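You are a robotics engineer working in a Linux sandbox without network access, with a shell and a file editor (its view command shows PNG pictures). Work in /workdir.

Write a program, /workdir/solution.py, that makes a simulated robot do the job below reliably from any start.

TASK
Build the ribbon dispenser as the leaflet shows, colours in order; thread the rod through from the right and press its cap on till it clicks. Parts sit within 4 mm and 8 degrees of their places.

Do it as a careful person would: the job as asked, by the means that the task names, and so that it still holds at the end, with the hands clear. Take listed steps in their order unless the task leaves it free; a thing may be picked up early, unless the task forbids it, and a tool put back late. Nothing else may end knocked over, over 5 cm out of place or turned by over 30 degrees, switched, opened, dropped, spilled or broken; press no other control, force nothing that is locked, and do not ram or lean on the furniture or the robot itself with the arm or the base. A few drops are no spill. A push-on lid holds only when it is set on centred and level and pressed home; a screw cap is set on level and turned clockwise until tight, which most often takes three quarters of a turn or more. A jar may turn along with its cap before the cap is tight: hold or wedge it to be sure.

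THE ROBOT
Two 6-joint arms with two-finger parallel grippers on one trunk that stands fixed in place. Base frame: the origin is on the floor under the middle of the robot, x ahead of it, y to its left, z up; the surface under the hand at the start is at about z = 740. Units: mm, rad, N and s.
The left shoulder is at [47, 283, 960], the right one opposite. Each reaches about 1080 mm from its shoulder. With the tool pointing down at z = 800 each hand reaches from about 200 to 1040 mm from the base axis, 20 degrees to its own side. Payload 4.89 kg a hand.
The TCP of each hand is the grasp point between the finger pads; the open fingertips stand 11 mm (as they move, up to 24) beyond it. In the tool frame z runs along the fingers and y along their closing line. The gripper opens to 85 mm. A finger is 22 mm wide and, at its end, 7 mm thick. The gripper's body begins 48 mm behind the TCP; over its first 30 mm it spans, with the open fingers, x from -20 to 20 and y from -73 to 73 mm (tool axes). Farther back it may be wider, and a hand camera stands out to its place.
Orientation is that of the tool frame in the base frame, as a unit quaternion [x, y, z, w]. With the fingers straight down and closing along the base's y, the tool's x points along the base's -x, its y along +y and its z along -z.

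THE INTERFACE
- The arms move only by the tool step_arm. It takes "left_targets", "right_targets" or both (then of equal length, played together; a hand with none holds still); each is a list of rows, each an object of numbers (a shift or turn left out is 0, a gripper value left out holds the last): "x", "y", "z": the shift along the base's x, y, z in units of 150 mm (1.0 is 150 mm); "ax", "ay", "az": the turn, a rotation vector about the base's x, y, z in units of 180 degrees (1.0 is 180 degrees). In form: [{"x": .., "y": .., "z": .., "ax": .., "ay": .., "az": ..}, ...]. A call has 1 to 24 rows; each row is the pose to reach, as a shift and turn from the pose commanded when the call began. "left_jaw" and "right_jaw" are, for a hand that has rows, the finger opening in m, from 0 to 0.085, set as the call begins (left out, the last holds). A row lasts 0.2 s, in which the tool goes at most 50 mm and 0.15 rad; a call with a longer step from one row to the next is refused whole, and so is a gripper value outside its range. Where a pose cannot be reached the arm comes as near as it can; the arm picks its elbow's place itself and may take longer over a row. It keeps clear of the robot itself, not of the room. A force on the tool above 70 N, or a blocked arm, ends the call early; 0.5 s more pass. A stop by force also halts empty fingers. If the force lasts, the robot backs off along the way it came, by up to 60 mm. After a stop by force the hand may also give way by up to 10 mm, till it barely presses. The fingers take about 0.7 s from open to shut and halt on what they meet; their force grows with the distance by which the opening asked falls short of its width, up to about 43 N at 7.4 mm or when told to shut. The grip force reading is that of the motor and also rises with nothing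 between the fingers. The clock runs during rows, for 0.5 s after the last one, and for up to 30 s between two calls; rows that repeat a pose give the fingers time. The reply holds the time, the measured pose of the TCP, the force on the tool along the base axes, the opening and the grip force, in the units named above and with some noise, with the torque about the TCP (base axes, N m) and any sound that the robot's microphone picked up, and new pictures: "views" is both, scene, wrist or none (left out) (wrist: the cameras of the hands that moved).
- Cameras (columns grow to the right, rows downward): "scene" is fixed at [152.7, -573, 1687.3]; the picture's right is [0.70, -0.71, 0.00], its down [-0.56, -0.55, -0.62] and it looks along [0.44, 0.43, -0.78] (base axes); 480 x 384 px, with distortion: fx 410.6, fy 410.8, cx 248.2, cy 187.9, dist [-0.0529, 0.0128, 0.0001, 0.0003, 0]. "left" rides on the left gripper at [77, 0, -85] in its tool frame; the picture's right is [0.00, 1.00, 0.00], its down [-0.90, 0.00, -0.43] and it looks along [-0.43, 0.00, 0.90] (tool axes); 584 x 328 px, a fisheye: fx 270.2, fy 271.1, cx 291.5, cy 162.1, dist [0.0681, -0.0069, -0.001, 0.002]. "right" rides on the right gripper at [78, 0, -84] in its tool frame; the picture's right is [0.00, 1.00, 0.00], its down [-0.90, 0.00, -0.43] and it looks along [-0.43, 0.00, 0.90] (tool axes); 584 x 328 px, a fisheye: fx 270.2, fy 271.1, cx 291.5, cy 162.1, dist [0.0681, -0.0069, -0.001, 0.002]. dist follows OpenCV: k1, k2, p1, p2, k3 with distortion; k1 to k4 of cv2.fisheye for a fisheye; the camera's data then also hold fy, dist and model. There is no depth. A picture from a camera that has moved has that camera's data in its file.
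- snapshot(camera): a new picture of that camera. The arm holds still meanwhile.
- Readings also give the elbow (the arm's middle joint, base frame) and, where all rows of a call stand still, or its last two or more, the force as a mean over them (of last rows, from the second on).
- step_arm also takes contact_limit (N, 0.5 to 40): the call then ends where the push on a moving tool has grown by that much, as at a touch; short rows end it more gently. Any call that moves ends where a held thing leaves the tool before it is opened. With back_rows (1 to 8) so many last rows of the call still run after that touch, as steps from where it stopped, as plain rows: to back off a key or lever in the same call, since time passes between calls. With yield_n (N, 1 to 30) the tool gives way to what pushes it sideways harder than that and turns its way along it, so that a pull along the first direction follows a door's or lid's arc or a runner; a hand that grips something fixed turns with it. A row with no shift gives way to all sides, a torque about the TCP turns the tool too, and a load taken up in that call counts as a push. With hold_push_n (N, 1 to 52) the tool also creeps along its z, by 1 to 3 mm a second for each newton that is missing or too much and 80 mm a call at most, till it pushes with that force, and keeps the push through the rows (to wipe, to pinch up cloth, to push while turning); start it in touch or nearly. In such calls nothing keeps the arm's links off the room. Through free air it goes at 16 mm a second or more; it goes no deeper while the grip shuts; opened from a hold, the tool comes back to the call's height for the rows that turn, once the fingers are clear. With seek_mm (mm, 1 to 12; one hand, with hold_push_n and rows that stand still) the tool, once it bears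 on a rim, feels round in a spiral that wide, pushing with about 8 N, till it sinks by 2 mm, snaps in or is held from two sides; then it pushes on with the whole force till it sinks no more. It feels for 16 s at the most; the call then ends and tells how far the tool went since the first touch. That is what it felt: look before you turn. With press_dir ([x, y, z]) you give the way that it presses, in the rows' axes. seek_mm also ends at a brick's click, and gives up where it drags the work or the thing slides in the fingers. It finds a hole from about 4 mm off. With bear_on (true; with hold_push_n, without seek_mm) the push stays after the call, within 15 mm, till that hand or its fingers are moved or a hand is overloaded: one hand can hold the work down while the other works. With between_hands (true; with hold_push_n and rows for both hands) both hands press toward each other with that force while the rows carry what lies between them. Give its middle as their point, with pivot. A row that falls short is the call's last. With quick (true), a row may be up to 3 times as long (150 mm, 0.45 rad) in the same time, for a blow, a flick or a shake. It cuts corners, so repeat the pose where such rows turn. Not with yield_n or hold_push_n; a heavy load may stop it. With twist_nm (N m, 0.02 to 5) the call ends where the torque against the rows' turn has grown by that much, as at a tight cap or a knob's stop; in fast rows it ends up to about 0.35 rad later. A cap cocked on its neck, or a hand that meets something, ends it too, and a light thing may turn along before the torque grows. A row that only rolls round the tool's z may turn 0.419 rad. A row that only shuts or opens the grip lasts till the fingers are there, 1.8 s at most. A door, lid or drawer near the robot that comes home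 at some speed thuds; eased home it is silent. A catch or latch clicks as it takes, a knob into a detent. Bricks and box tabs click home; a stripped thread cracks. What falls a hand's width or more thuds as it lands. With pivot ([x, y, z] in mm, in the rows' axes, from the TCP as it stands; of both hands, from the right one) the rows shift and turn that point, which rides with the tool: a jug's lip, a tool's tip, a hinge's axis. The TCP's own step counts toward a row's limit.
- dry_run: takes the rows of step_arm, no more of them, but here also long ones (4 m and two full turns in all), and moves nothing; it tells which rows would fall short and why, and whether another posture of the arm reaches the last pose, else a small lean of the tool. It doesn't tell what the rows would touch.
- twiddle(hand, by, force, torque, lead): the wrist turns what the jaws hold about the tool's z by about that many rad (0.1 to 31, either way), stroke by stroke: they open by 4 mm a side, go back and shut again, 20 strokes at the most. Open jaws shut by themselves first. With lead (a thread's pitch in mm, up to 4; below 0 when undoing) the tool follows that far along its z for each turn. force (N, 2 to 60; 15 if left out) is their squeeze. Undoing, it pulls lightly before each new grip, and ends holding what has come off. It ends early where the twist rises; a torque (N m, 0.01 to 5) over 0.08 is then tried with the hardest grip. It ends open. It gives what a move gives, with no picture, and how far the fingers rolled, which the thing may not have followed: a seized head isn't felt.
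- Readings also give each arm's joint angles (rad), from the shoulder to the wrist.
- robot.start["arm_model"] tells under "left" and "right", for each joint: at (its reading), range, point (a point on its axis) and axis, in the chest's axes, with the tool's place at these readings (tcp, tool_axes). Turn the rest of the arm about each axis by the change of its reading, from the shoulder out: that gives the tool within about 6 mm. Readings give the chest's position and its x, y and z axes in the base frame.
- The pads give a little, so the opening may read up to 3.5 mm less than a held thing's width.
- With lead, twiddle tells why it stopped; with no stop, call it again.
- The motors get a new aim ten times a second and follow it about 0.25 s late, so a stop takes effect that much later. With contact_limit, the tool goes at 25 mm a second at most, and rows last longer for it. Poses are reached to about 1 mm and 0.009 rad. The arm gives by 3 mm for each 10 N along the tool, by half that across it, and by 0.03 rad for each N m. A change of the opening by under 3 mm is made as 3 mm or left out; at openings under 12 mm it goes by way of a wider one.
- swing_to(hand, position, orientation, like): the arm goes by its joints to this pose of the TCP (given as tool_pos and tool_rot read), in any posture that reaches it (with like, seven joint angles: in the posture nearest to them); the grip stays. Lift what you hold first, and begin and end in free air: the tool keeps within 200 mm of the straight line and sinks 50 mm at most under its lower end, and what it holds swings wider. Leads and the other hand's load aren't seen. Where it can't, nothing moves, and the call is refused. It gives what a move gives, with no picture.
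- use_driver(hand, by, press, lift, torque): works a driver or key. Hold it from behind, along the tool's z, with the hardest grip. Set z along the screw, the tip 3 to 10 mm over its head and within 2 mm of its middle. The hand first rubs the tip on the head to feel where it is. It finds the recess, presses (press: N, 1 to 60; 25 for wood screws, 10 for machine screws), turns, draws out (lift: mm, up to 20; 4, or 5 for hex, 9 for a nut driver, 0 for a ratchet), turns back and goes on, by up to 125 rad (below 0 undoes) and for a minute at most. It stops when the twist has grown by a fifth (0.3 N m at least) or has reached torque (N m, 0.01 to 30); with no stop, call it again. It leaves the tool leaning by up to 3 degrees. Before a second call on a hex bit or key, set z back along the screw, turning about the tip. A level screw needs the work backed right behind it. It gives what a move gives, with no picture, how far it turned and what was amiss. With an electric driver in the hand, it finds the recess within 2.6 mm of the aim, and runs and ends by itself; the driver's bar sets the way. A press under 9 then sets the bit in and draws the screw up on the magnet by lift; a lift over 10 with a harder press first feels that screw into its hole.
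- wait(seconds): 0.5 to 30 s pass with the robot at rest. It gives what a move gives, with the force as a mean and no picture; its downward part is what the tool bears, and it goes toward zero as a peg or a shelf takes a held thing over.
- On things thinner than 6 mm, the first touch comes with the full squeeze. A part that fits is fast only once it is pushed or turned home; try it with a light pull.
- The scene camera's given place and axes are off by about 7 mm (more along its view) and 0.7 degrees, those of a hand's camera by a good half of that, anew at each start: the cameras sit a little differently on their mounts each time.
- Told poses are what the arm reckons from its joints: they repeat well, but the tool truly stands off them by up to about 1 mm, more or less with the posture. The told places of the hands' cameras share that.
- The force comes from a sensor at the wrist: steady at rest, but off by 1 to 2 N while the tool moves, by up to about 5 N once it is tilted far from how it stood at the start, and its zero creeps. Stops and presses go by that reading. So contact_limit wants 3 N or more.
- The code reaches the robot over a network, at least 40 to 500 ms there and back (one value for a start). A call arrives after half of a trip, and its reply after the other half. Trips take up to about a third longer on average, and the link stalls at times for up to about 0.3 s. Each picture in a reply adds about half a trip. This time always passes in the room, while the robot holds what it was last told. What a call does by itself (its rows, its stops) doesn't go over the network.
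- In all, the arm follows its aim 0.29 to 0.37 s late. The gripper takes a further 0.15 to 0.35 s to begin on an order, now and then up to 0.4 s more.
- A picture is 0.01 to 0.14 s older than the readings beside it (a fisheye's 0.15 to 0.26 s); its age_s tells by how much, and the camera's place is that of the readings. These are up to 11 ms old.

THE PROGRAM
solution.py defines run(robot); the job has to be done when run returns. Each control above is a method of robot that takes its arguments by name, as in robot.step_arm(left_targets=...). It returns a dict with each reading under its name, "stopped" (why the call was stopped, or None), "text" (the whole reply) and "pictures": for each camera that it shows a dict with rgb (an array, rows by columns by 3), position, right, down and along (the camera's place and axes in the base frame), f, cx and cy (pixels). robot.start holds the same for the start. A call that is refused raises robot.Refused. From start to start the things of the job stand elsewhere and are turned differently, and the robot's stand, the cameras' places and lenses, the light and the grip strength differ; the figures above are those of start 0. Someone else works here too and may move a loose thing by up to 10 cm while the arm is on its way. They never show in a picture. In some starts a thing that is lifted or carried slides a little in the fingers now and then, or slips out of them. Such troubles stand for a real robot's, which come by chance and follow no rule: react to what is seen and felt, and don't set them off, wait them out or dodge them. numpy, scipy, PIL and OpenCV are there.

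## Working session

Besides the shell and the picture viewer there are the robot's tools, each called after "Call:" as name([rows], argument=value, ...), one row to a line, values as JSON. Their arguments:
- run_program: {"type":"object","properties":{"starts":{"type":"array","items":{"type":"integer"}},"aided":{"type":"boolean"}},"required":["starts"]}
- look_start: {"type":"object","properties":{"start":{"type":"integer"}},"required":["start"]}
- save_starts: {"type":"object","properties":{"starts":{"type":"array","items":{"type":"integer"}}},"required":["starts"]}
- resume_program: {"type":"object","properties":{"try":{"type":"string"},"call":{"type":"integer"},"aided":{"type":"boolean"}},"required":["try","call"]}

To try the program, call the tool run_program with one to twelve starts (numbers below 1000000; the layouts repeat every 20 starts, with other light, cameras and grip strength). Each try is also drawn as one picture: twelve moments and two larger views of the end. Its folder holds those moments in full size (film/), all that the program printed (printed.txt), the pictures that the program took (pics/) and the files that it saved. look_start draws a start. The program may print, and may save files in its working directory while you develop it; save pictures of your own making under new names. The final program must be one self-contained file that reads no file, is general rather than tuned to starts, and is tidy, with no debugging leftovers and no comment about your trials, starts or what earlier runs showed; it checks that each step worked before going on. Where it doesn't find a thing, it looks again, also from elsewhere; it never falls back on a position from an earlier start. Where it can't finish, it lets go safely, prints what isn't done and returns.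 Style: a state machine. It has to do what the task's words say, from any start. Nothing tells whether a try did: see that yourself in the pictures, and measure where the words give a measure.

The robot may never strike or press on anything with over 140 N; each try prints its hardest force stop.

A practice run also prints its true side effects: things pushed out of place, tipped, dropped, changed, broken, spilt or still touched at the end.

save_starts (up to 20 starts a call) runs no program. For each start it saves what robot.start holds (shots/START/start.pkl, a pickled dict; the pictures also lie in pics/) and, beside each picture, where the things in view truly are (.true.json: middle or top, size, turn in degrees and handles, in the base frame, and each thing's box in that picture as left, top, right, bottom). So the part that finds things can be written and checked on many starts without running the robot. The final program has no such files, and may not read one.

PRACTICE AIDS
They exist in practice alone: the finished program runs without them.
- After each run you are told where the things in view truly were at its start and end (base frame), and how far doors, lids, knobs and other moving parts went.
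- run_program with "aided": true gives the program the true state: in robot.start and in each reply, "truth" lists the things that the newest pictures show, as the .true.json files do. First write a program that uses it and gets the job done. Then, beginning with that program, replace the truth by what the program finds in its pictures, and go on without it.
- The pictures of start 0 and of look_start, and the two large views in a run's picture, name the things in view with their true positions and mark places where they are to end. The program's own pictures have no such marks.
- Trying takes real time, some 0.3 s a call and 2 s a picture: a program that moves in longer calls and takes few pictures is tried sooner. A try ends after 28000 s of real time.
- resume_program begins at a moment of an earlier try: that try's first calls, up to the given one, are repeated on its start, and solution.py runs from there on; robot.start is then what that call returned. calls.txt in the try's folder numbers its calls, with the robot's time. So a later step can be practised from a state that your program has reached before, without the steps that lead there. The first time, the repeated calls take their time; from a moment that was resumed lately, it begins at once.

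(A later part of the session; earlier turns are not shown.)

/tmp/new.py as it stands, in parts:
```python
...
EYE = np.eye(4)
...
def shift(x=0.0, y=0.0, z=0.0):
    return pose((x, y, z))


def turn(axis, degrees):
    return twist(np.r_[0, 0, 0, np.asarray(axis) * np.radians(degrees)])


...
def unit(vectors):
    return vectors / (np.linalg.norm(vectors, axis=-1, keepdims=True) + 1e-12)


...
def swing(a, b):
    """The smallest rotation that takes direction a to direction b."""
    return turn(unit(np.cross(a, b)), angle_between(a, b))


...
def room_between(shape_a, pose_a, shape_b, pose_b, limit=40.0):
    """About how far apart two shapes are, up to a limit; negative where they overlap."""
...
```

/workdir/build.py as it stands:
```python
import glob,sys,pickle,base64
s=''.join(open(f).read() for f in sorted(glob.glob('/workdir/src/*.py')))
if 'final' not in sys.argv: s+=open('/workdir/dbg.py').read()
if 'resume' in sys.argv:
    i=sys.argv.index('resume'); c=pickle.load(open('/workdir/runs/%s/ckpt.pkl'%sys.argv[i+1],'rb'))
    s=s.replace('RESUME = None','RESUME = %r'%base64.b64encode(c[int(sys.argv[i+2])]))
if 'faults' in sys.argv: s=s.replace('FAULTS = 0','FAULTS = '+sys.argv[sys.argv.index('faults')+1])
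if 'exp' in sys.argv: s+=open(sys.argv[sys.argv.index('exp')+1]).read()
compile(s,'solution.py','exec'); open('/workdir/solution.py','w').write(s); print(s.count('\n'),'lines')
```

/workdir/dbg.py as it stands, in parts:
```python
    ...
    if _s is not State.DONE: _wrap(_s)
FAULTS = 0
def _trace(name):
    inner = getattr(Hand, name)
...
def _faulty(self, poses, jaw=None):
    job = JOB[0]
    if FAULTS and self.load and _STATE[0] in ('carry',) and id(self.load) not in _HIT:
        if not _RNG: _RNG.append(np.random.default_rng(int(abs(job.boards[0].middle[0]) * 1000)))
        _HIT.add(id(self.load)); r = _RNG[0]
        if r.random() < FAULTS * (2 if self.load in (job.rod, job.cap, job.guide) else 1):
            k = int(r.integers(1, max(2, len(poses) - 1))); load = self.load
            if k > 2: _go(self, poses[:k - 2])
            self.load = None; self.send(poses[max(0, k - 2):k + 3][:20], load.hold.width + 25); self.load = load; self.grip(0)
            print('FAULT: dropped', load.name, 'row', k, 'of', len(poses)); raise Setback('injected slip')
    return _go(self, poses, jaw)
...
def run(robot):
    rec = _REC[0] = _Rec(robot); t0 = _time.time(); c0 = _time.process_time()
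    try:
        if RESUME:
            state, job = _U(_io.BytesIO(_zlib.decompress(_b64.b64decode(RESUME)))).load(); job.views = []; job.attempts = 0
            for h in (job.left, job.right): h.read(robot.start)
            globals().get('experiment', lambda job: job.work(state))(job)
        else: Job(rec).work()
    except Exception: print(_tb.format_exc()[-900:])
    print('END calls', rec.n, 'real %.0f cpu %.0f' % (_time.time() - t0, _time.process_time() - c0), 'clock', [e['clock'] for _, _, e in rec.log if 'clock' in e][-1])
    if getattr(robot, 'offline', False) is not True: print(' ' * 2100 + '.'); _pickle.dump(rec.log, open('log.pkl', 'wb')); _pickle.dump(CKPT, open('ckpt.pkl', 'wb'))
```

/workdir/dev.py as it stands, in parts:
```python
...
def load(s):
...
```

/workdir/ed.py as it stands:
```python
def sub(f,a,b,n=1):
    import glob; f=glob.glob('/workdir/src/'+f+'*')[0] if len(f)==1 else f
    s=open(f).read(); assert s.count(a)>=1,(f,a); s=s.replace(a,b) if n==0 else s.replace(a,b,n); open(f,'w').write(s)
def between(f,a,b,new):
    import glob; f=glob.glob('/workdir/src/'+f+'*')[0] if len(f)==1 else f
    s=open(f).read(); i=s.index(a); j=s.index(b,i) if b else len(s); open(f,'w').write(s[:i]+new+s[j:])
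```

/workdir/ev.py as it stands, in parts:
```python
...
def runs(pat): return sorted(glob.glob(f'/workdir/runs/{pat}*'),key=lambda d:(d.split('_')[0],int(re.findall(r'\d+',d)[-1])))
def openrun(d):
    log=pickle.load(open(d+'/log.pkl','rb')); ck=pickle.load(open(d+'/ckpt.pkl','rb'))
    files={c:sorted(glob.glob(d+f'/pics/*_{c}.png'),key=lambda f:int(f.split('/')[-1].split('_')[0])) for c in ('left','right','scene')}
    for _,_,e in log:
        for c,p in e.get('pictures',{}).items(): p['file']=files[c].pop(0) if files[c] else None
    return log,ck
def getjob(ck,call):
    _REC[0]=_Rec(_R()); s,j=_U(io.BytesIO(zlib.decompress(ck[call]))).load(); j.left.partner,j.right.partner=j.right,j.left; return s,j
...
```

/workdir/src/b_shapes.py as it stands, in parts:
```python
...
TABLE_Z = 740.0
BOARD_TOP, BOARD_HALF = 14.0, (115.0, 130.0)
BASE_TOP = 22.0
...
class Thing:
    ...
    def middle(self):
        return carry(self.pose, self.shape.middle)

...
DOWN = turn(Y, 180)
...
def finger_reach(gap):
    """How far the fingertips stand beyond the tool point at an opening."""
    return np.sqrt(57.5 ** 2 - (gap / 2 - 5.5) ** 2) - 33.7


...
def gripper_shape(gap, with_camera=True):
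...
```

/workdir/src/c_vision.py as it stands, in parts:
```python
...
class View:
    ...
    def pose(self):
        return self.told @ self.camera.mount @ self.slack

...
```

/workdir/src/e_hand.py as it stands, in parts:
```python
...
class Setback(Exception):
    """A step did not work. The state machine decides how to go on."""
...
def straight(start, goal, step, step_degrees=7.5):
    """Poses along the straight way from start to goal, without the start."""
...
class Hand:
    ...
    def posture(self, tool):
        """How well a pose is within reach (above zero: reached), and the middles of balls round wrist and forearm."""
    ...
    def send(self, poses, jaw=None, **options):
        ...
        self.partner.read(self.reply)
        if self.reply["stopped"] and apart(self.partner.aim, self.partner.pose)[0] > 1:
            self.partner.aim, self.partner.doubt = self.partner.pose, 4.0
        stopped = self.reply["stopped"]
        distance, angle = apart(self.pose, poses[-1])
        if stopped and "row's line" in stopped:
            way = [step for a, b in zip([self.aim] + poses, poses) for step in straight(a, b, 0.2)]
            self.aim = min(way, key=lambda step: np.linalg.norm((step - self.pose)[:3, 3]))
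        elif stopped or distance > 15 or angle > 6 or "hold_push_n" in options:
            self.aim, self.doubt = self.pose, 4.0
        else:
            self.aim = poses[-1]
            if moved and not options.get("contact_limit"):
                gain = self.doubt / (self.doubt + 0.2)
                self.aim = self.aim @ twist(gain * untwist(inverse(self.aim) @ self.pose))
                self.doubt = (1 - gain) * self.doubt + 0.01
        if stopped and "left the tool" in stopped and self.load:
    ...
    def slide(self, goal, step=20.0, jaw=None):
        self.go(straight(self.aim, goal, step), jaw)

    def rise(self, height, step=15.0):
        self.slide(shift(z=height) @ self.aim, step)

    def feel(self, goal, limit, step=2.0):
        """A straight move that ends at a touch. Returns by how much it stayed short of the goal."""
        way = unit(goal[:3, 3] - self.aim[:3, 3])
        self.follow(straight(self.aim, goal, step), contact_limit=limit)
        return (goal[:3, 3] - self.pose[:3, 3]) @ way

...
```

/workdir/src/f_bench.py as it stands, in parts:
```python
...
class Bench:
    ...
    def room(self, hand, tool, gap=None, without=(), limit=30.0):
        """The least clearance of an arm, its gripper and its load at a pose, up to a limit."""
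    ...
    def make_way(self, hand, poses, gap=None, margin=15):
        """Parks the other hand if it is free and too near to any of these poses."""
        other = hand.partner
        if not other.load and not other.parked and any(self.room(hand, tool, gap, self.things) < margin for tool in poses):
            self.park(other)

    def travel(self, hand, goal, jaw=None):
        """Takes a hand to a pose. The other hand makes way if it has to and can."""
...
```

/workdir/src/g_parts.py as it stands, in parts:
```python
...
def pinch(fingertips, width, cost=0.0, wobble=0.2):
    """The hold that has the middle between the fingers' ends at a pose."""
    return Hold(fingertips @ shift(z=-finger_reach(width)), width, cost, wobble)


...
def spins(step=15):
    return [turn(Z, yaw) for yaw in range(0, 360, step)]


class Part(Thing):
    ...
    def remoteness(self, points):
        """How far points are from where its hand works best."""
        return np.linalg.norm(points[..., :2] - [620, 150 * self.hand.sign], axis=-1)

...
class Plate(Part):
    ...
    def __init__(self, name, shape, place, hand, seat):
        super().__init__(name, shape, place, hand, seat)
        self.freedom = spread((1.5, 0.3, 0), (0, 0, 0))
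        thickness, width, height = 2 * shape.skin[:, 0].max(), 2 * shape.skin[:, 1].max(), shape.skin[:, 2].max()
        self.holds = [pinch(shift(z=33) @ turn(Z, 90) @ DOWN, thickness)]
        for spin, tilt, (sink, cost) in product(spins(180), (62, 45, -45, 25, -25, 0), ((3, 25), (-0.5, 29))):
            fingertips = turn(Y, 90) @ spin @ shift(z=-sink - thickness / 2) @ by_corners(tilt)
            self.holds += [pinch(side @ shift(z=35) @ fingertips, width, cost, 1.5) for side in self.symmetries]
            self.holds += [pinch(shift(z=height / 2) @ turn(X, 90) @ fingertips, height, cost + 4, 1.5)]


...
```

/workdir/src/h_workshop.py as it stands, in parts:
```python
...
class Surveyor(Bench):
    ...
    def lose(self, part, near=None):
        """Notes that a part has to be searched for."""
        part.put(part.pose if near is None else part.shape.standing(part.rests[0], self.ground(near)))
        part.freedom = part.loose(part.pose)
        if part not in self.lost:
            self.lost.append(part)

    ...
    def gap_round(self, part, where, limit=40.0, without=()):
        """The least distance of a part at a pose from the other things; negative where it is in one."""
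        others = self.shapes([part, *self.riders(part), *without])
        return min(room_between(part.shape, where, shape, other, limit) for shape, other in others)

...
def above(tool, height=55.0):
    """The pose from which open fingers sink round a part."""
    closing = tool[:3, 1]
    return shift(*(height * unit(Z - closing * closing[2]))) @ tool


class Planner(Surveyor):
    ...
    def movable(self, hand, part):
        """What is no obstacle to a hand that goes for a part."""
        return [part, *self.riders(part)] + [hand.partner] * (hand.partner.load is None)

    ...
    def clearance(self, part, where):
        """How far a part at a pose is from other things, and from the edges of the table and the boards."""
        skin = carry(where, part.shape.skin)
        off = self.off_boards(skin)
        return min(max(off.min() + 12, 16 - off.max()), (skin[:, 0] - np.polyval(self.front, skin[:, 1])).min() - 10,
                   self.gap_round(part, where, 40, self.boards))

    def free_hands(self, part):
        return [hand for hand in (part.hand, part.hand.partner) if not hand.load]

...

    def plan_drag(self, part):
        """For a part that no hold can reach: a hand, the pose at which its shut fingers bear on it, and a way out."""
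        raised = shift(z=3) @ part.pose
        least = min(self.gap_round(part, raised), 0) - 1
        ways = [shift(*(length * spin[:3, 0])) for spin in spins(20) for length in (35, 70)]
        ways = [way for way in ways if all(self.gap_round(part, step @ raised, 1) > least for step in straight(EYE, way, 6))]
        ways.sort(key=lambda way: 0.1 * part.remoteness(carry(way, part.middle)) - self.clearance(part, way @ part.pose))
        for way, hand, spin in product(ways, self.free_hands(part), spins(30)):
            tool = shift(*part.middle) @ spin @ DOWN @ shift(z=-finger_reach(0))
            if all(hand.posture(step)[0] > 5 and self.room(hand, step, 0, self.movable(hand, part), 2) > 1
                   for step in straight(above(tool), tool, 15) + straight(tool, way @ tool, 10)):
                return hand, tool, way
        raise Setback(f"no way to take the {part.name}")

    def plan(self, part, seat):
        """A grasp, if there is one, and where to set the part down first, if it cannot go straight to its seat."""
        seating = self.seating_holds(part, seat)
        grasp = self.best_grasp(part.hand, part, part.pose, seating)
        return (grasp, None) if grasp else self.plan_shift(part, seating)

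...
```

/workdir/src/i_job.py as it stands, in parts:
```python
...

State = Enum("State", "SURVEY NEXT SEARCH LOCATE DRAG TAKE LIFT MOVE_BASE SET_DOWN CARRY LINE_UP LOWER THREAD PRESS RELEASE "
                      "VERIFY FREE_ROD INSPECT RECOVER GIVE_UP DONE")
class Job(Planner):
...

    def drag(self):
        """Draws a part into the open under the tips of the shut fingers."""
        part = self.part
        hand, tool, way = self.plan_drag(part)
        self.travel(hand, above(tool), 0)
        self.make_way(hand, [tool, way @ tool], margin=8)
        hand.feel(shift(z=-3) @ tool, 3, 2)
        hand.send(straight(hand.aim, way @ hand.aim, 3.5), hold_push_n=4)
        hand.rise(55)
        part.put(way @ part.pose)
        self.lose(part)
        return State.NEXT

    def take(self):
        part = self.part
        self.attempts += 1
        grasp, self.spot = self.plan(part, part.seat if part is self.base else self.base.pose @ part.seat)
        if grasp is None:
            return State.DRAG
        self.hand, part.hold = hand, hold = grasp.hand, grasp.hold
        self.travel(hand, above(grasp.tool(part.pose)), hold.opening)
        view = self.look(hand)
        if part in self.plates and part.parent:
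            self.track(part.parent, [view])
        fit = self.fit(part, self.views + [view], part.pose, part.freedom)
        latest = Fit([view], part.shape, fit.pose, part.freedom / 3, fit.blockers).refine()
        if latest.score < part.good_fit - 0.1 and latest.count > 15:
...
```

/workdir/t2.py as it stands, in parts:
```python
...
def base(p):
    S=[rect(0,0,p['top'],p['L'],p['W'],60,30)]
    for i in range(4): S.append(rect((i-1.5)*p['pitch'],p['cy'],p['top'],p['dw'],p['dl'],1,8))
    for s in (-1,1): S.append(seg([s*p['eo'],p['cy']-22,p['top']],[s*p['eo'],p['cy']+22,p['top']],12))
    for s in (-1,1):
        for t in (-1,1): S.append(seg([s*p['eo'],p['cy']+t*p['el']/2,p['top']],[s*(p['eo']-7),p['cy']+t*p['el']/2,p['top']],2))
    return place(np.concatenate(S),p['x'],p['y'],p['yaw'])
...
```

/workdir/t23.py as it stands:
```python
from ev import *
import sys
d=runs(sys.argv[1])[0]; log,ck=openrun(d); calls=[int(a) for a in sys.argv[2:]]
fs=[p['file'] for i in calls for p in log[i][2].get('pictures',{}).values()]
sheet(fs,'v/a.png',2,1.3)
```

```bash
cd /workdir; python - <<'E'
import pickle,glob,numpy as np
log=pickle.load(open('runs/018_start6/log.pkl','rb'))
for i,(n,k,e) in enumerate(log):
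  if 20<=i<=26 or 38<=i<=44 or 55<=i<=62 or 94<=i<=101:
    rows=k.get('left_targets') or [{}]
    print(i,e['clock'],{a:b for a,b in k.items() if 'targets' not in a},len(rows),[round(150*rows[-1].get(a,0),1) for a in 'xyz'],e['left_tool_pos'],e['left_finger_gap'],e['left_finger_force'],str(e.get('stopped'))[:50])
for d,c in (('016_start6',112),('016_start12',51)):
  log=pickle.load(open(f'runs/{d}/log.pkl','rb'))
  for i in range(c-4,c+2):
    n,k,e=log[i]; rows=k.get('left_targets') or [{}]
    print(d,i,e['clock'],len(rows),[round(150*rows[-1].get(a,0),1) for a in 'xyz'],e['left_tool_pos'],e['left_finger_gap'],e['left_finger_force'],str(e.get('stopped'))[:50])
E
python t23.py 018_start6 102 103 31 75
```

```text
20 378.5 {} 1 [-0.3, 0.1, -0.1] [655.3, 333.8, 832.6] 58.4 0.1 None
21 382.1 {'contact_limit': 6} 14 [-0.0, -0.0, -55.0] [655.5, 334.2, 778.4] 58.4 0.1 None
22 384.4 {'left_jaw': 0.0} 6 [0.0, 0.0, 0.0] [655.5, 334.2, 778.4] 39.9 44.7 None
23 386.4 {'contact_limit': 3.5} 6 [0.0, 0.0, 14.0] [655.1, 334.1, 791.8] 39.9 44.6 None
24 387.3 {} 1 [0.0, 0.0, 12.0] [654.9, 334.3, 803.8] 39.9 44.6 None
25 390.4 {} 20 [-39.7, -253.6, 106.2] [643.4, 259.8, 910.2] 27.5 1.5 stopped in row 9 (left hand): the held thing left 
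26 392.1 {} 5 [0.0, 0.0, 0.0] [643.4, 259.9, 910.4] 0.0 31.4 None
38 426.5 {} 1 [0.5, 0.2, 0.2] [652.7, 246.4, 823.5] 76.4 0.1 None
39 430.0 {'contact_limit': 6} 14 [2.2, -0.1, -55.0] [655.4, 245.9, 769.7] 76.4 0.1 None
40 432.6 {'left_jaw': 0.0} 6 [0.0, 0.0, 0.0] [655.3, 246.2, 768.7] 58.4 45.1 None
41 434.6 {'contact_limit': 3.5} 6 [0.0, 0.0, 14.0] [655.2, 246.0, 783.2] 58.4 44.8 None
42 435.5 {} 1 [0.0, 0.0, 12.0] [655.2, 246.1, 794.5] 58.4 44.9 None
43 438.6 {} 11 [171.1, 127.9, -8.2] [827.1, 374.5, 786.9] 58.4 44.7 None
44 442.5 {'contact_limit': 4} 15 [-0.1, -0.1, -29.1] [826.7, 374.5, 761.3] 58.4 44.4 stopped in row 15 (left hand): the force on the to
55 468.1 {} 1 [-0.4, -0.1, 0.1] [819.4, 361.9, 818.5] 58.0 0.1 None
56 471.6 {'contact_limit': 6} 14 [-0.0, 0.0, -55.0] [819.4, 362.2, 763.8] 58.0 0.0 None
57 474.2 {'left_jaw': 0.0} 6 [0.0, 0.0, 0.0] [819.3, 362.2, 763.9] 39.9 44.4 None
58 476.1 {'contact_limit': 3.5} 6 [0.0, 0.0, 14.0] [819.3, 362.2, 777.7] 39.9 44.5 None
59 477.0 {} 1 [0.0, 0.0, 12.0] [819.4, 362.3, 789.5] 39.9 44.5 None
60 482.6 {} 20 [-121.2, -180.6, 80.3] [697.9, 181.5, 869.6] 39.9 44.9 None
61 483.9 {} 14 [-87.5, -130.4, -5.2] [674.4, 146.6, 869.8] 6.1 1.5 stopped in row 4 (left hand): the held thing left 
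62 485.6 {} 5 [0.0, 0.0, 0.0] [674.5, 146.5, 869.8] 0.0 36.2 None
94 582.4 {} 1 [-0.4, -0.0, -0.1] [818.8, 361.2, 818.4] 58.0 0.0 None
95 585.9 {'contact_limit': 6} 14 [0.0, -0.0, -55.0] [818.8, 360.9, 763.4] 58.0 0.0 None
96 588.5 {'left_jaw': 0.0} 6 [0.0, 0.0, 0.0] [818.7, 360.9, 763.4] 39.9 44.9 None
97 590.4 {'contact_limit': 3.5} 6 [0.0, 0.0, 14.0] [818.7, 360.8, 776.8] 39.9 44.1 None
98 591.4 {} 1 [0.0, 0.0, 12.0] [818.7, 360.9, 789.1] 39.9 44.1 None
99 597.0 {} 20 [-124.9, -186.1, 80.3] [693.6, 174.9, 869.6] 39.9 44.3 None
100 600.3 {} 13 [-83.2, -124.0, -5.2] [610.2, 51.2, 864.7] 39.9 44.3 None
101 605.8 {'right_jaw': 0.085} 1 [0, 0, 0] [610.4, 51.4, 864.7] 39.9 44.6 None
016_start6 108 283.3 6 [0.0, 0.0, 0.0] [696.2, 351.1, 800.1] 4.0 41.6 None
016_start6 109 285.3 6 [0.0, 0.0, 14.0] [696.7, 351.1, 815.1] 4.0 41.5 None
016_start6 110 286.2 1 [0.0, 0.0, 12.0] [696.6, 351.0, 826.5] 4.0 41.8 None
016_start6 111 289.9 1 [0, 0, 0] [696.7, 350.9, 826.8] 4.0 41.8 None
016_start6 112 291.9 10 [-85.7, -278.4, 52.0] [668.8, 259.9, 909.9] 0.0 36.3 stopped in row 5 (left hand): the held thing left 
016_start6 113 293.7 5 [0.0, 0.0, 0.0] [668.9, 259.7, 910.0] 0.0 36.4 None
016_start12 47 145.4 14 [0.0, 0.0, -55.0] [607.4, 184.5, 801.0] 25.9 0.0 None
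016_start12 48 148.1 6 [0.0, 0.0, 0.0] [607.4, 184.4, 801.0] 8.0 20.8 None
016_start12 49 150.3 6 [0.0, 0.0, 14.0] [607.4, 184.4, 814.7] 8.0 20.7 None
016_start12 50 151.5 1 [0.0, 0.0, 12.0] [607.3, 184.5, 826.3] 8.0 20.3 None
016_start12 51 153.9 9 [-7.9, -347.5, 52.1] [601.5, -68.2, 864.8] 0.0 17.1 stopped in row 7 (left hand): the held thing left 
016_start12 52 155.8 5 [0.0, 0.0, 0.0] [601.6, -68.2, 864.8] 0.0 17.0 None
```

View /workdir/v/a.png

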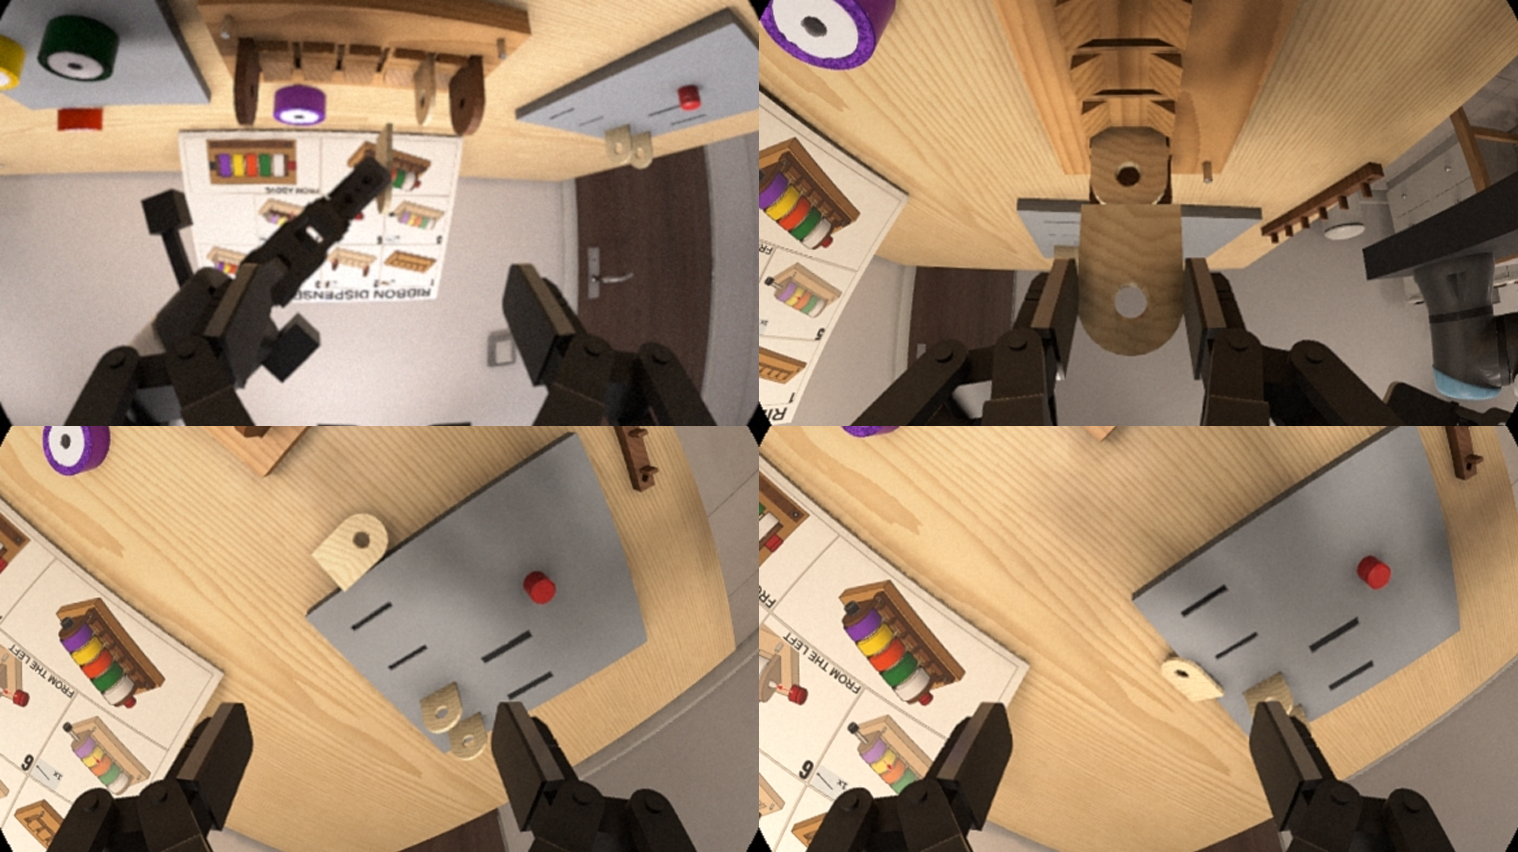

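```bash
cd /workdir && python - <<'E'
from ed import *
sub('e',''' or "hold_push_n" in options:''',''':''')
between('h','    def plan_drag(self','    def plan(self','''    def push_line(self, part, way, height, spin):
        """Poses of shut fingers, with their tips at a height, that come up behind a part and push it along a way."""
        length, direction = np.linalg.norm(way), unit(way)
        facing = swing(X, direction) @ spin @ DOWN @ shift(z=-finger_reach(0))
        line = [shift(*(np.r_[part.middle[:2], height] + along * direction)) @ facing
                for along in np.arange(-part.shape.radius - 24, length, 3)]
        touching = [room_between(gripper_shape(0), tool, part.shape, part.pose, 1) < -1 for tool in line]
        first = int(np.argmax(touching))
        return line[first - 3:first + int(length / 3)] if first >= 3 else []

    def plan_push(self, part):
        """For a part that no hold can reach: a hand, and the poses with which it pushes the part into the open."""
        raised = shift(z=3) @ part.pose
        least = min(self.gap_round(part, raised), 0) - 1
        ways = [length * (turn(Z, 10) @ spin)[:3, 0] for spin in spins(20) for length in (25, 50, 80)]
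        ways = [way for way in ways
                if all(self.gap_round(part, step @ raised, 1) > least for step in straight(EYE, shift(*way), 6))]
        ways.sort(key=lambda way: 0.1 * part.remoteness(part.middle + way) - self.clearance(part, shift(*way) @ part.pose))
        heights = TABLE_Z + 1.5 + np.array([0, BOARD_TOP, BASE_TOP, BASE_TOP + 8])
        for way, height, hand, spin in product(ways, heights, self.free_hands(part), spins(90)):
            line = self.push_line(part, way, height, spin)
            if line and all(hand.posture(tool)[0] > 5 and self.room(hand, tool, 0, self.movable(hand, part), 2) > 1
                            for tool in line[::2] + straight(line[0], above(line[0]), 15)):
                return hand, line
        raise Setback(f"no way to take the {part.name}")

''')
sub('i','LOCATE DRAG TAKE','LOCATE PUSH TAKE')
sub('i','State.DRAG','State.PUSH')
between('i','    def drag(self','    def take(self','''    def push(self):
        part = self.part
        hand, line = self.plan_push(part)
        self.travel(hand, above(line[0]), 0)
        self.make_way(hand, line[::5], margin=8)
        if hand.feel(line[0], 4, 3) < 2:
            hand.feel(line[-1], 4, 3)
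            hand.slide(line[0], 6)
        hand.rise(55)
        self.lose(part)
        return State.NEXT

''')
sub('g','''            self.holds += [pinch(side @ shift(z=35) @ fingertips, width, cost, 1.5) for side in self.symmetries]''','''            self.holds += [pinch(side @ shift(z=z) @ fingertips, width, cost + more, 1.5)
                           for side in self.symmetries for z, more in ((35, 0), (18, 5))]''')
E
python build.py; cat > t28.py <<'E'
from ev import *
import time
log,ck=openrun(runs('016_start12')[0]); s,job=getjob(ck,61); p=job.part
q=Plate(p.name,p.shape,p.place,p.hand,p.seat); p.holds=q.holds
t=time.time(); g,spot=job.plan(p,job.base.pose@p.seat); print(g and g.merit,spot,time.time()-t)
t=time.time(); h,line=job.plan_push(p); print(h.side,line[0],line[-1][:3,3],p.middle,time.time()-t)
E
python t28.py; python build.py faults 0.35
```

```text
2115 lines
     plan: hold 107 left merit -21 up [ 0.91 -0.   -0.41] spot [854. 165. 744.]
-20.90663739239526 [[  0.    -0.64  -0.77 854.32]
 [  0.     0.77  -0.64 165.41]
 [  1.     0.     0.   744.  ]
 [  0.     0.     0.     1.  ]] 2.120720624923706
left [[ -0.87   0.5    0.   619.48]
 [  0.5    0.87  -0.    48.48]
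 [ -0.     0.    -1.   787.04]
 [  0.     0.     0.     1.  ]] [666.24  21.48 787.04] [667.64  20.68 755.17] 0.7823991775512695
2115 lines
```

```bash
cd /workdir && python - <<'E'
from ed import *
sub('dbg.py','''        if not _RNG: _RNG.append(np.random.default_rng(int(abs(job.boards[0].middle[0]) * 1000)))
''','''        if not _RNG: _RNG.append(np.random.default_rng(int(abs(job.boards[0].middle[0]) * 1000))); _RNG.append(_RNG[0].choice(FIRST))
''')
sub('dbg.py','''        if r.random() < FAULTS''','''        if job.parts.index(self.load) >= _RNG[1] and r.random() < FAULTS''')
sub('dbg.py','FAULTS = 0\n','FAULTS = 0; FIRST = [1, 1, 7, 7, 12, 13]\n')
sub('dbg.py',"""print(' ' * 2100 + '.')""","""print(' ' * 2450 + '.')""")
E
python build.py faults 0.42
```

```text
2115 lines
```

Call:
run_program(starts=[1,4,5,7,8,11,12,13,19,20,22,23], aided=true)

```text
start 1: the program ran to its end; ended at 945 s after 345 calls; force stops 0; side effects: dispenser roll green on the floor; picture: runs/019_start1/film.png
truly, at the start (base frame, mm): dispenser base middle [705.0, -74.0, 758.0], turned -176.0 degrees; end plate middle [760.0, 321.0, 776.0], turned -109.0 degrees; end plate middle [740.0, 264.0, 776.0], turned -109.0 degrees; plywood divider middle [836.0, 295.0, 773.0], turned -109.0 degrees; plywood divider middle [818.0, 244.0, 773.0], turned -109.0 degrees; plywood divider middle [800.0, 193.0, 773.0], turned -109.0 degrees; plywood divider middle [782.0, 142.0, 773.0], turned -109.0 degrees; taped ribbon roll middle [704.0, -483.0, 752.0], turned -168.0 degrees; taped ribbon roll middle [662.0, -251.0, 766.0], turned -89.0 degrees; taped ribbon roll middle [835.0, -429.0, 752.0], turned 127.0 degrees; taped ribbon roll middle [664.0, -341.0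, 766.0], turned -89.0 degrees; taped ribbon roll middle [831.0, -192.0, 760.0], turned 140.0 degrees; headed rod middle [576.0, -300.0, 768.0], turned -92.0 degrees; ribbon guide middle [589.0, 211.0, 767.0], turned -73.0 degrees; rod cap middle [713.0, 188.0, 764.0], turned -110.0 degrees; ribbon board middle [678.0, -296.0, 755.0], turned -89.0 degrees
truly, at the end (base frame, mm): dispenser base middle [648.0, -44.0, 758.0], turned -89.0 degrees; end plate middle [655.0, 38.0, 784.0], turned -89.0 degrees; end plate middle [656.0, -126.0, 784.0], turned -89.0 degrees; plywood divider middle [651.0, -92.0, 785.0], turned -90.0 degrees; plywood divider middle [656.0, -60.0, 781.0], turned -89.0 degrees; plywood divider middle [655.0, -28.0, 781.0], turned -89.0 degrees; plywood divider middle [655.0, 4.0, 781.0], turned -89.0 degrees; taped ribbon roll middle [655.0, 20.0, 790.0], turned 1.0 degrees; taped ribbon roll middle [100.0, 418.0, 28.0], turned -68.0 degrees; taped ribbon roll middle [835.0, -429.0, 752.0], turned 127.0 degrees; taped ribbon roll middle [664.0, -341.0, 766.0], turned -89.0 degrees; taped ribbon roll middle [831.0, -192.0, 760.0], turned 140.0 degrees; headed rod middle [576.0, -300.0, 768.0], turned -91.0 degrees; ribbon guide middle [589.0, 211.0, 767.0], turned -73.0 degrees; rod cap middle [713.0, 188.0, 764.0], turned -110.0 degrees; satin petal box middle [560.0, -705.0, 755.0], turned -91.0 degrees
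uide
END calls 345 real 957 cpu 146 clock 944.7
                                                                                                                                                                                                                                                                                                                                                                                                                                                                                                                                                                                                                                                                                                                                                                                                                                                                                                                                                                                                                                                                                                                                                                                                                                                                                                                                                                                                                                                                                                                                                                                                                                                                                                                                                                                                                                                                                                                                                                                                                                                                                                                                                                                                                                                                                                                                                                                                                                                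                                                                                                  .

start 4: the program ran to its end; ended at 900 s after 333 calls; force stops 0; side effects: dispenser roll green on the floor; picture: runs/019_start4/film.png
truly, at the start (base frame, mm): dispenser base middle [694.0, -156.0, 758.0], turned -86.0 degrees; end plate middle [740.0, 256.0, 776.0], turned -94.0 degrees; end plate middle [736.0, 196.0, 776.0], turned -94.0 degrees; plywood divider middle [820.0, 251.0, 773.0], turned -94.0 degrees; plywood divider middle [817.0, 197.0, 773.0], turned -94.0 degrees; plywood divider middle [813.0, 143.0, 773.0], turned -94.0 degrees; plywood divider middle [809.0, 89.0, 773.0], turned -94.0 degrees; taped ribbon roll middle [863.0, -449.0, 766.0], turned 134.0 degrees; taped ribbon roll middle [733.0, -355.0, 766.0], turned -92.0 degrees; taped ribbon roll middle [903.0, -325.0, 760.0], turned -130.0 degrees; taped ribbon roll middle [697.0, -460.0, 766.0], turned -176.0 degrees; taped ribbon roll middle [857.0, -43.0, 752.0], turned 80.0 degrees; headed rod middle [644.0, -399.0, 768.0], turned -93.0 degrees; ribbon guide middle [589.0, 199.0, 765.0], turned 56.0 degrees; rod cap middle [766.0, 138.0, 764.0], turned -159.0 degrees; ribbon board middle [746.0, -400.0, 755.0], turned -92.0 degrees
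truly, at the end (base frame, mm): dispenser base middle [638.0, -92.0, 758.0], turned -90.0 degrees; end plate middle [645.0, -10.0, 784.0], turned -90.0 degrees; end plate middle [646.0, -174.0, 784.0], turned -90.0 degrees; plywood divider middle [646.0, -140.0, 781.0], turned -90.0 degrees; plywood divider middle [646.0, -108.0, 781.0], turned -90.0 degrees; plywood divider middle [645.0, -76.0, 781.0], turned -90.0 degrees; plywood divider middle [646.0, -44.0, 781.0], turned -90.0 degrees; taped ribbon roll middle [645.0, -27.0, 790.0], turned 0.0 degrees; taped ribbon roll middle [502.0, 100.0, 12.0], turned 44.0 degrees; taped ribbon roll middle [903.0, -325.0, 760.0], turned -130.0 degrees; taped ribbon roll middle [697.0, -460.0, 766.0], turned -176.0 degrees; taped ribbon roll middle [857.0, -43.0, 752.0], turned 80.0 degrees; headed rod middle [644.0, -399.0, 768.0], turned -95.0 degrees; ribbon guide middle [589.0, 199.0, 765.0], turned 56.0 degrees; rod cap middle [766.0, 139.0, 764.0], turned -158.0 degrees; ribbon board middle [746.0, -400.0, 755.0], turned -92.0 degrees
uide
END calls 333 real 940 cpu 164 clock 899.5
                                                                                                                                                                                                                                                                                                                                                                                                                                                                                                                                                                                                                                                                                                                                                                                                                                                                                                                                                                                                                                                                                                                                                                                                                                                                                               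                                                                                                                                                                                                                                                                                                                                                                                                                                                                                                                                                                                                                                                                                                                                                                                                                                                                                                                                                                                                                                                                                                                                                                                                                                                   .

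start 5: the program ran to its end; ended at 1426 s after 577 calls; force stops 0; side effects: none; picture: runs/019_start5/film.png
truly, at the start (base frame, mm): dispenser base middle [648.0, -56.0, 758.0], turned 86.0 degrees; end plate middle [587.0, 299.0, 776.0], turned -90.0 degrees; end plate middle [587.0, 238.0, 776.0], turned -90.0 degrees; plywood divider middle [667.0, 299.0, 773.0], turned -90.0 degrees; plywood divider middle [667.0, 245.0, 773.0], turned -90.0 degrees; plywood divider middle [667.0, 191.0, 773.0], turned -90.0 degrees; plywood divider middle [667.0, 137.0, 773.0], turned -90.0 degrees; taped ribbon roll middle [628.0, -537.0, 752.0], turned -85.0 degrees; taped ribbon roll middle [532.0, -295.0, 766.0], turned -88.0 degrees; taped ribbon roll middle [388.0, -384.0, 752.0], turned -21.0 degrees; taped ribbon roll middle [535.0, -385.0, 766.0], turned -88.0 degrees; taped ribbon roll middle [500.0, -138.0, 752.0], turned 85.0 degrees; headed rod middle [447.0, -345.0, 768.0], turned -92.0 degrees; ribbon guide middle [422.0, 38.0, 753.0], turned 93.0 degrees; rod cap middle [613.0, 210.0, 764.0], turned -175.0 degrees; ribbon board middle [549.0, -340.0, 755.0], turned -88.0 degrees
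truly, at the end (base frame, mm): dispenser base middle [608.0, -69.0, 758.0], turned -92.0 degrees; end plate middle [618.0, 13.0, 784.0], turned -92.0 degrees; end plate middle [614.0, -152.0, 784.0], turned -92.0 degrees; taped ribbon roll middle [617.0, -7.0, 790.0], turned -2.0 degrees; taped ribbon roll middle [617.0, -39.0, 790.0], turned -2.0 degrees; taped ribbon roll middle [615.0, -71.0, 790.0], turned -1.0 degrees; taped ribbon roll middle [615.0, -103.0, 790.0], turned 0.0 degrees; taped ribbon roll middle [614.0, -135.0, 790.0], turned -1.0 degrees; headed rod middle [615.0, -88.0, 789.0], turned -1.0 degrees; ribbon guide middle [422.0, 38.0, 753.0], turned 93.0 degrees; rod cap middle [628.0, 169.0, 765.0], turned 179.0 degrees; ribbon board middle [549.0, -340.0, 755.0], turned -88.0 degrees; satin petal box middle [460.0, -755.0, 755.0], turned -91.0 degrees; hair clip box middle [560.0, -755.0, 756.0], turned -90.0 degrees; divider board middle [582.0, 218.0, 747.0], turned -90.0 degrees; shipping label middle [665.0, -800.0, 815.0], turned -90.0 degrees
de
END calls 577 real 1614 cpu 115 clock 1425.9
                                                                                                                                                                                                                                                                                                                                                                                                                                                                                                                                                                                                                                                                                                                                                                                                                                                                                                                                                                                                                                                                                                                                                                                                                                                                                                            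                                                                                                                                                                                                                                                                                                                                                                                                                                                                                                                                                                                                                                                                                                                                                                                                                                                                                                                                                                                                                                                                                                                                                                                                                                      .

start 7: the program ran to its end; ended at 1819 s after 677 calls; force stops 0; side effects: none; picture: runs/019_start7/film.png
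truly, at the start (base frame, mm): dispenser base middle [664.0, -80.0, 758.0], turned 47.0 degrees; end plate middle [739.0, 289.0, 776.0], turned -92.0 degrees; end plate middle [737.0, 228.0, 776.0], turned -92.0 degrees; plywood divider middle [819.0, 286.0, 773.0], turned -92.0 degrees; plywood divider middle [817.0, 232.0, 773.0], turned -92.0 degrees; plywood divider middle [815.0, 178.0, 773.0], turned -92.0 degrees; plywood divider middle [813.0, 124.0, 773.0], turned -92.0 degrees; taped ribbon roll middle [809.0, -488.0, 752.0], turned -38.0 degrees; taped ribbon roll middle [673.0, -318.0, 766.0], turned -114.0 degrees; taped ribbon roll middle [500.0, -310.0, 752.0], turned -16.0 degrees; taped ribbon roll middle [635.0, -419.0, 766.0], turned -96.0 degrees; taped ribbon roll middle [865.0, -158.0, 752.0], turned 66.0 degrees; headed rod middle [553.0, -366.0, 768.0], turned -100.0 degrees; ribbon guide middle [614.0, 245.0, 767.0], turned -121.0 degrees; rod cap middle [742.0, 163.0, 764.0], turned -82.0 degrees; ribbon board middle [654.0, -376.0, 755.0], turned -96.0 degrees
truly, at the end (base frame, mm): dispenser base middle [653.0, -84.0, 758.0], turned -90.0 degrees; end plate middle [661.0, -2.0, 784.0], turned -90.0 degrees; end plate middle [660.0, -166.0, 784.0], turned -90.0 degrees; plywood divider middle [661.0, -132.0, 781.0], turned -90.0 degrees; plywood divider middle [661.0, -100.0, 781.0], turned -90.0 degrees; plywood divider middle [661.0, -68.0, 781.0], turned -90.0 degrees; plywood divider middle [661.0, -36.0, 781.0], turned -90.0 degrees; taped ribbon roll middle [661.0, -19.0, 790.0], turned 180.0 degrees; taped ribbon roll middle [662.0, -52.0, 790.0], turned 0.0 degrees; taped ribbon roll middle [661.0, -84.0, 790.0], turned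 180.0 degrees; taped ribbon roll middle [661.0, -115.0, 790.0], turned 1.0 degrees; taped ribbon roll middle [660.0, -147.0, 790.0], turned 0.0 degrees; headed rod middle [661.0, -87.0, 789.0], turned 0.0 degrees; ribbon guide middle [613.0, 142.0, 767.0], turned -112.0 degrees; rod cap middle [661.0, 12.0, 789.0], turned 0.0 degrees; ribbon board middle [654.0, -376.0, 755.0], turned -96.0 degrees
de
END calls 677 real 1584 cpu 292 clock 1819.3
                                                                                                                                                                                                                                                                                                                                                                                                                                                                                                                                                                                                                                                                                                                                                                                                                                                                                                                                                                                                                                                                                                                                                                                                                                                                                                                                                                                                                                                                                                                                                                                                                                                                                                                                                                                                                                                                                                                                                                                                                             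                                                                                                                                                                                                                                                                                                                                                                                                                                                                                                                     .

start 8: the program ran to its end; ended at 1332 s after 533 calls; force stops 0; side effects: none; picture: runs/019_start8/film.png
truly, at the start (base frame, mm): dispenser base middle [622.0, 7.0, 758.0], turned -90.0 degrees; end plate middle [594.0, 418.0, 776.0], turned -85.0 degrees; end plate middle [599.0, 358.0, 776.0], turned -85.0 degrees; plywood divider middle [673.0, 426.0, 773.0], turned -85.0 degrees; plywood divider middle [678.0, 372.0, 773.0], turned -85.0 degrees; plywood divider middle [683.0, 318.0, 773.0], turned -85.0 degrees; plywood divider middle [688.0, 265.0, 773.0], turned -85.0 degrees; taped ribbon roll middle [584.0, -399.0, 759.0], turned 84.0 degrees; taped ribbon roll middle [599.0, -200.0, 766.0], turned 49.0 degrees; taped ribbon roll middle [472.0, -36.0, 752.0], turned 8.0 degrees; taped ribbon roll middle [589.0, -301.0, 766.0], turned -102.0 degrees; taped ribbon roll middle [412.0, -219.0, 752.0], turned -80.0 degrees; headed rod middle [513.0, -241.0, 768.0], turned -106.0 degrees; ribbon guide middle [486.0, 147.0, 761.0], turned -99.0 degrees; rod cap middle [583.0, 314.0, 764.0], turned -10.0 degrees; ribbon board middle [613.0, -260.0, 755.0], turned -102.0 degrees
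truly, at the end (base frame, mm): dispenser base middle [625.0, -31.0, 758.0], turned -91.0 degrees; end plate middle [635.0, 51.0, 784.0], turned -91.0 degrees; end plate middle [631.0, -114.0, 784.0], turned -91.0 degrees; taped ribbon roll middle [635.0, 31.0, 790.0], turned 179.0 degrees; taped ribbon roll middle [634.0, -1.0, 790.0], turned 179.0 degrees; taped ribbon roll middle [634.0, -33.0, 790.0], turned -1.0 degrees; taped ribbon roll middle [632.0, -65.0, 790.0], turned 0.0 degrees; taped ribbon roll middle [631.0, -97.0, 790.0], turned -1.0 degrees; headed rod middle [633.0, -51.0, 789.0], turned 1.0 degrees; ribbon guide middle [486.0, 147.0, 761.0], turned -99.0 degrees; rod cap middle [656.0, 297.0, 765.0], turned 178.0 degrees; satin petal box middle [460.0, -655.0, 755.0], turned -91.0 degrees; hair clip box middle [560.0, -655.0, 756.0], turned -90.0 degrees; divider board middle [596.0, 337.0, 747.0], turned -85.0 degrees; shipping label middle [665.0, -700.0, 815.0], turned -90.0 degrees; ribbon board middle [613.0, -261.0, 755.0], turned -101.0 degrees
de
END calls 533 real 1539 cpu 120 clock 1331.5
                                                                                                                                                                                                                                                                                                                                                                                                                                                                                                                                                                                                                                                                                                                                                                                                                                                                                                                                                                                                                                                                                                                                                                                                                                                                                                           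                                                                                                                                                                                                                                                                                                                                                                                                                                                                                                                                                                                                                                                                                                                                                                                                                                                                                                                                                                                                                                                                                                                                                                                                                                       .

start 11: the program ran to its end; ended at 959 s after 397 calls; force stops 0; side effects: none; picture: runs/019_start11/film.png
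truly, at the start (base frame, mm): dispenser base middle [718.0, -3.0, 758.0], turned 89.0 degrees; end plate middle [677.0, 349.0, 776.0], turned -93.0 degrees; end plate middle [674.0, 289.0, 776.0], turned -93.0 degrees; plywood divider middle [757.0, 345.0, 773.0], turned -93.0 degrees; plywood divider middle [754.0, 291.0, 773.0], turned -93.0 degrees; plywood divider middle [751.0, 237.0, 773.0], turned -93.0 degrees; plywood divider middle [748.0, 184.0, 773.0], turned -93.0 degrees; taped ribbon roll middle [662.0, -495.0, 752.0], turned -45.0 degrees; taped ribbon roll middle [660.0, -286.0, 766.0], turned -104.0 degrees; taped ribbon roll middle [746.0, -389.0, 766.0], turned -6.0 degrees; taped ribbon roll middle [637.0, -374.0, 766.0], turned -104.0 degrees; taped ribbon roll middle [558.0, -64.0, 752.0], turned -5.0 degrees; headed rod middle [564.0, -310.0, 768.0], turned -106.0 degrees; ribbon guide middle [550.0, 326.0, 767.0], turned 84.0 degrees; rod cap middle [655.0, 257.0, 764.0], turned 52.0 degrees; divider board middle [668.0, 269.0, 747.0], turned -93.0 degrees
truly, at the end (base frame, mm): dispenser base middle [685.0, 8.0, 758.0], turned -90.0 degrees; end plate middle [692.0, 90.0, 784.0], turned -90.0 degrees; end plate middle [693.0, -74.0, 784.0], turned -90.0 degrees; plywood divider middle [693.0, -8.0, 781.0], turned -90.0 degrees; plywood divider middle [693.0, 24.0, 781.0], turned -90.0 degrees; plywood divider middle [693.0, 56.0, 781.0], turned -90.0 degrees; taped ribbon roll middle [692.0, 73.0, 790.0], turned -180.0 degrees; taped ribbon roll middle [692.0, 41.0, 790.0], turned 0.0 degrees; taped ribbon roll middle [694.0, 8.0, 790.0], turned -180.0 degrees; taped ribbon roll middle [693.0, -23.0, 790.0], turned 0.0 degrees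; taped ribbon roll middle [694.0, -54.0, 790.0], turned 0.0 degrees; headed rod middle [693.0, 5.0, 789.0], turned 1.0 degrees; ribbon guide middle [550.0, 326.0, 767.0], turned 84.0 degrees; rod cap middle [704.0, 127.0, 751.0], turned 82.0 degrees; ribbon board middle [663.0, -334.0, 755.0], turned -105.0 degrees; satin petal box middle [560.0, -705.0, 755.0], turned -91.0 degrees
ide
END calls 397 real 1051 cpu 124 clock 958.6
                                                                                                                                                                                                                                                                                                                                                                                                                                                                                                                                                                                                                                                                                                                                                                                                                                                                                                                                                                                                                                                                                                                                                                                                                                                                                                                                                                                                                                                                                                                                                                                                                                                                                                                                                                                                                                                                                                                                                                                                                                             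                                                                                                                                                                                                                                                                                                                                                                                                                                                                                                     .

start 12: the program ran to its end; ended at 1148 s after 434 calls; force stops 0; side effects: none; picture: runs/019_start12/film.png
truly, at the start (base frame, mm): dispenser base middle [629.0, -96.0, 758.0], turned -76.0 degrees; end plate middle [606.0, 245.0, 776.0], turned -89.0 degrees; end plate middle [607.0, 184.0, 776.0], turned -89.0 degrees; plywood divider middle [686.0, 246.0, 773.0], turned -89.0 degrees; plywood divider middle [687.0, 192.0, 773.0], turned -89.0 degrees; plywood divider middle [687.0, 138.0, 773.0], turned -89.0 degrees; plywood divider middle [688.0, 84.0, 773.0], turned -89.0 degrees; taped ribbon roll middle [413.0, -467.0, 752.0], turned -138.0 degrees; taped ribbon roll middle [550.0, -350.0, 766.0], turned -32.0 degrees; taped ribbon roll middle [659.0, -583.0, 752.0], turned -61.0 degrees; taped ribbon roll middle [627.0, -457.0, 766.0], turned -52.0 degrees; taped ribbon roll middle [640.0, -264.0, 760.0], turned 98.0 degrees; headed rod middle [478.0, -405.0, 768.0], turned -93.0 degrees; ribbon guide middle [431.0, 160.0, 748.0], turned -101.0 degrees; rod cap middle [550.0, 196.0, 764.0], turned -126.0 degrees; ribbon board middle [580.0, -404.0, 755.0], turned -90.0 degrees
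truly, at the end (base frame, mm): dispenser base middle [592.0, -80.0, 758.0], turned -90.0 degrees; end plate middle [599.0, 1.0, 784.0], turned -90.0 degrees; end plate middle [600.0, -162.0, 784.0], turned -90.0 degrees; plywood divider middle [600.0, -128.0, 781.0], turned -90.0 degrees; plywood divider middle [599.0, -97.0, 781.0], turned -90.0 degrees; taped ribbon roll middle [599.0, -16.0, 790.0], turned 0.0 degrees; taped ribbon roll middle [599.0, -47.0, 790.0], turned 0.0 degrees; taped ribbon roll middle [599.0, -80.0, 790.0], turned -180.0 degrees; taped ribbon roll middle [600.0, -112.0, 790.0], turned -180.0 degrees; taped ribbon roll middle [599.0, -143.0, 790.0], turned -180.0 degrees; headed rod middle [600.0, -83.0, 789.0], turned -86.0 degrees; ribbon guide middle [549.0, -80.0, 775.0], turned -90.0 degrees; rod cap middle [599.0, 16.0, 789.0], turned 0.0 degrees; ribbon board middle [580.0, -404.0, 755.0], turned -90.0 degrees; satin petal box middle [460.0, -805.0, 755.0], turned -91.0 degrees; hair clip box middle [560.0, -805.0, 756.0], turned -90.0 degrees
t.
END calls 434 real 1094 cpu 110 clock 1147.4
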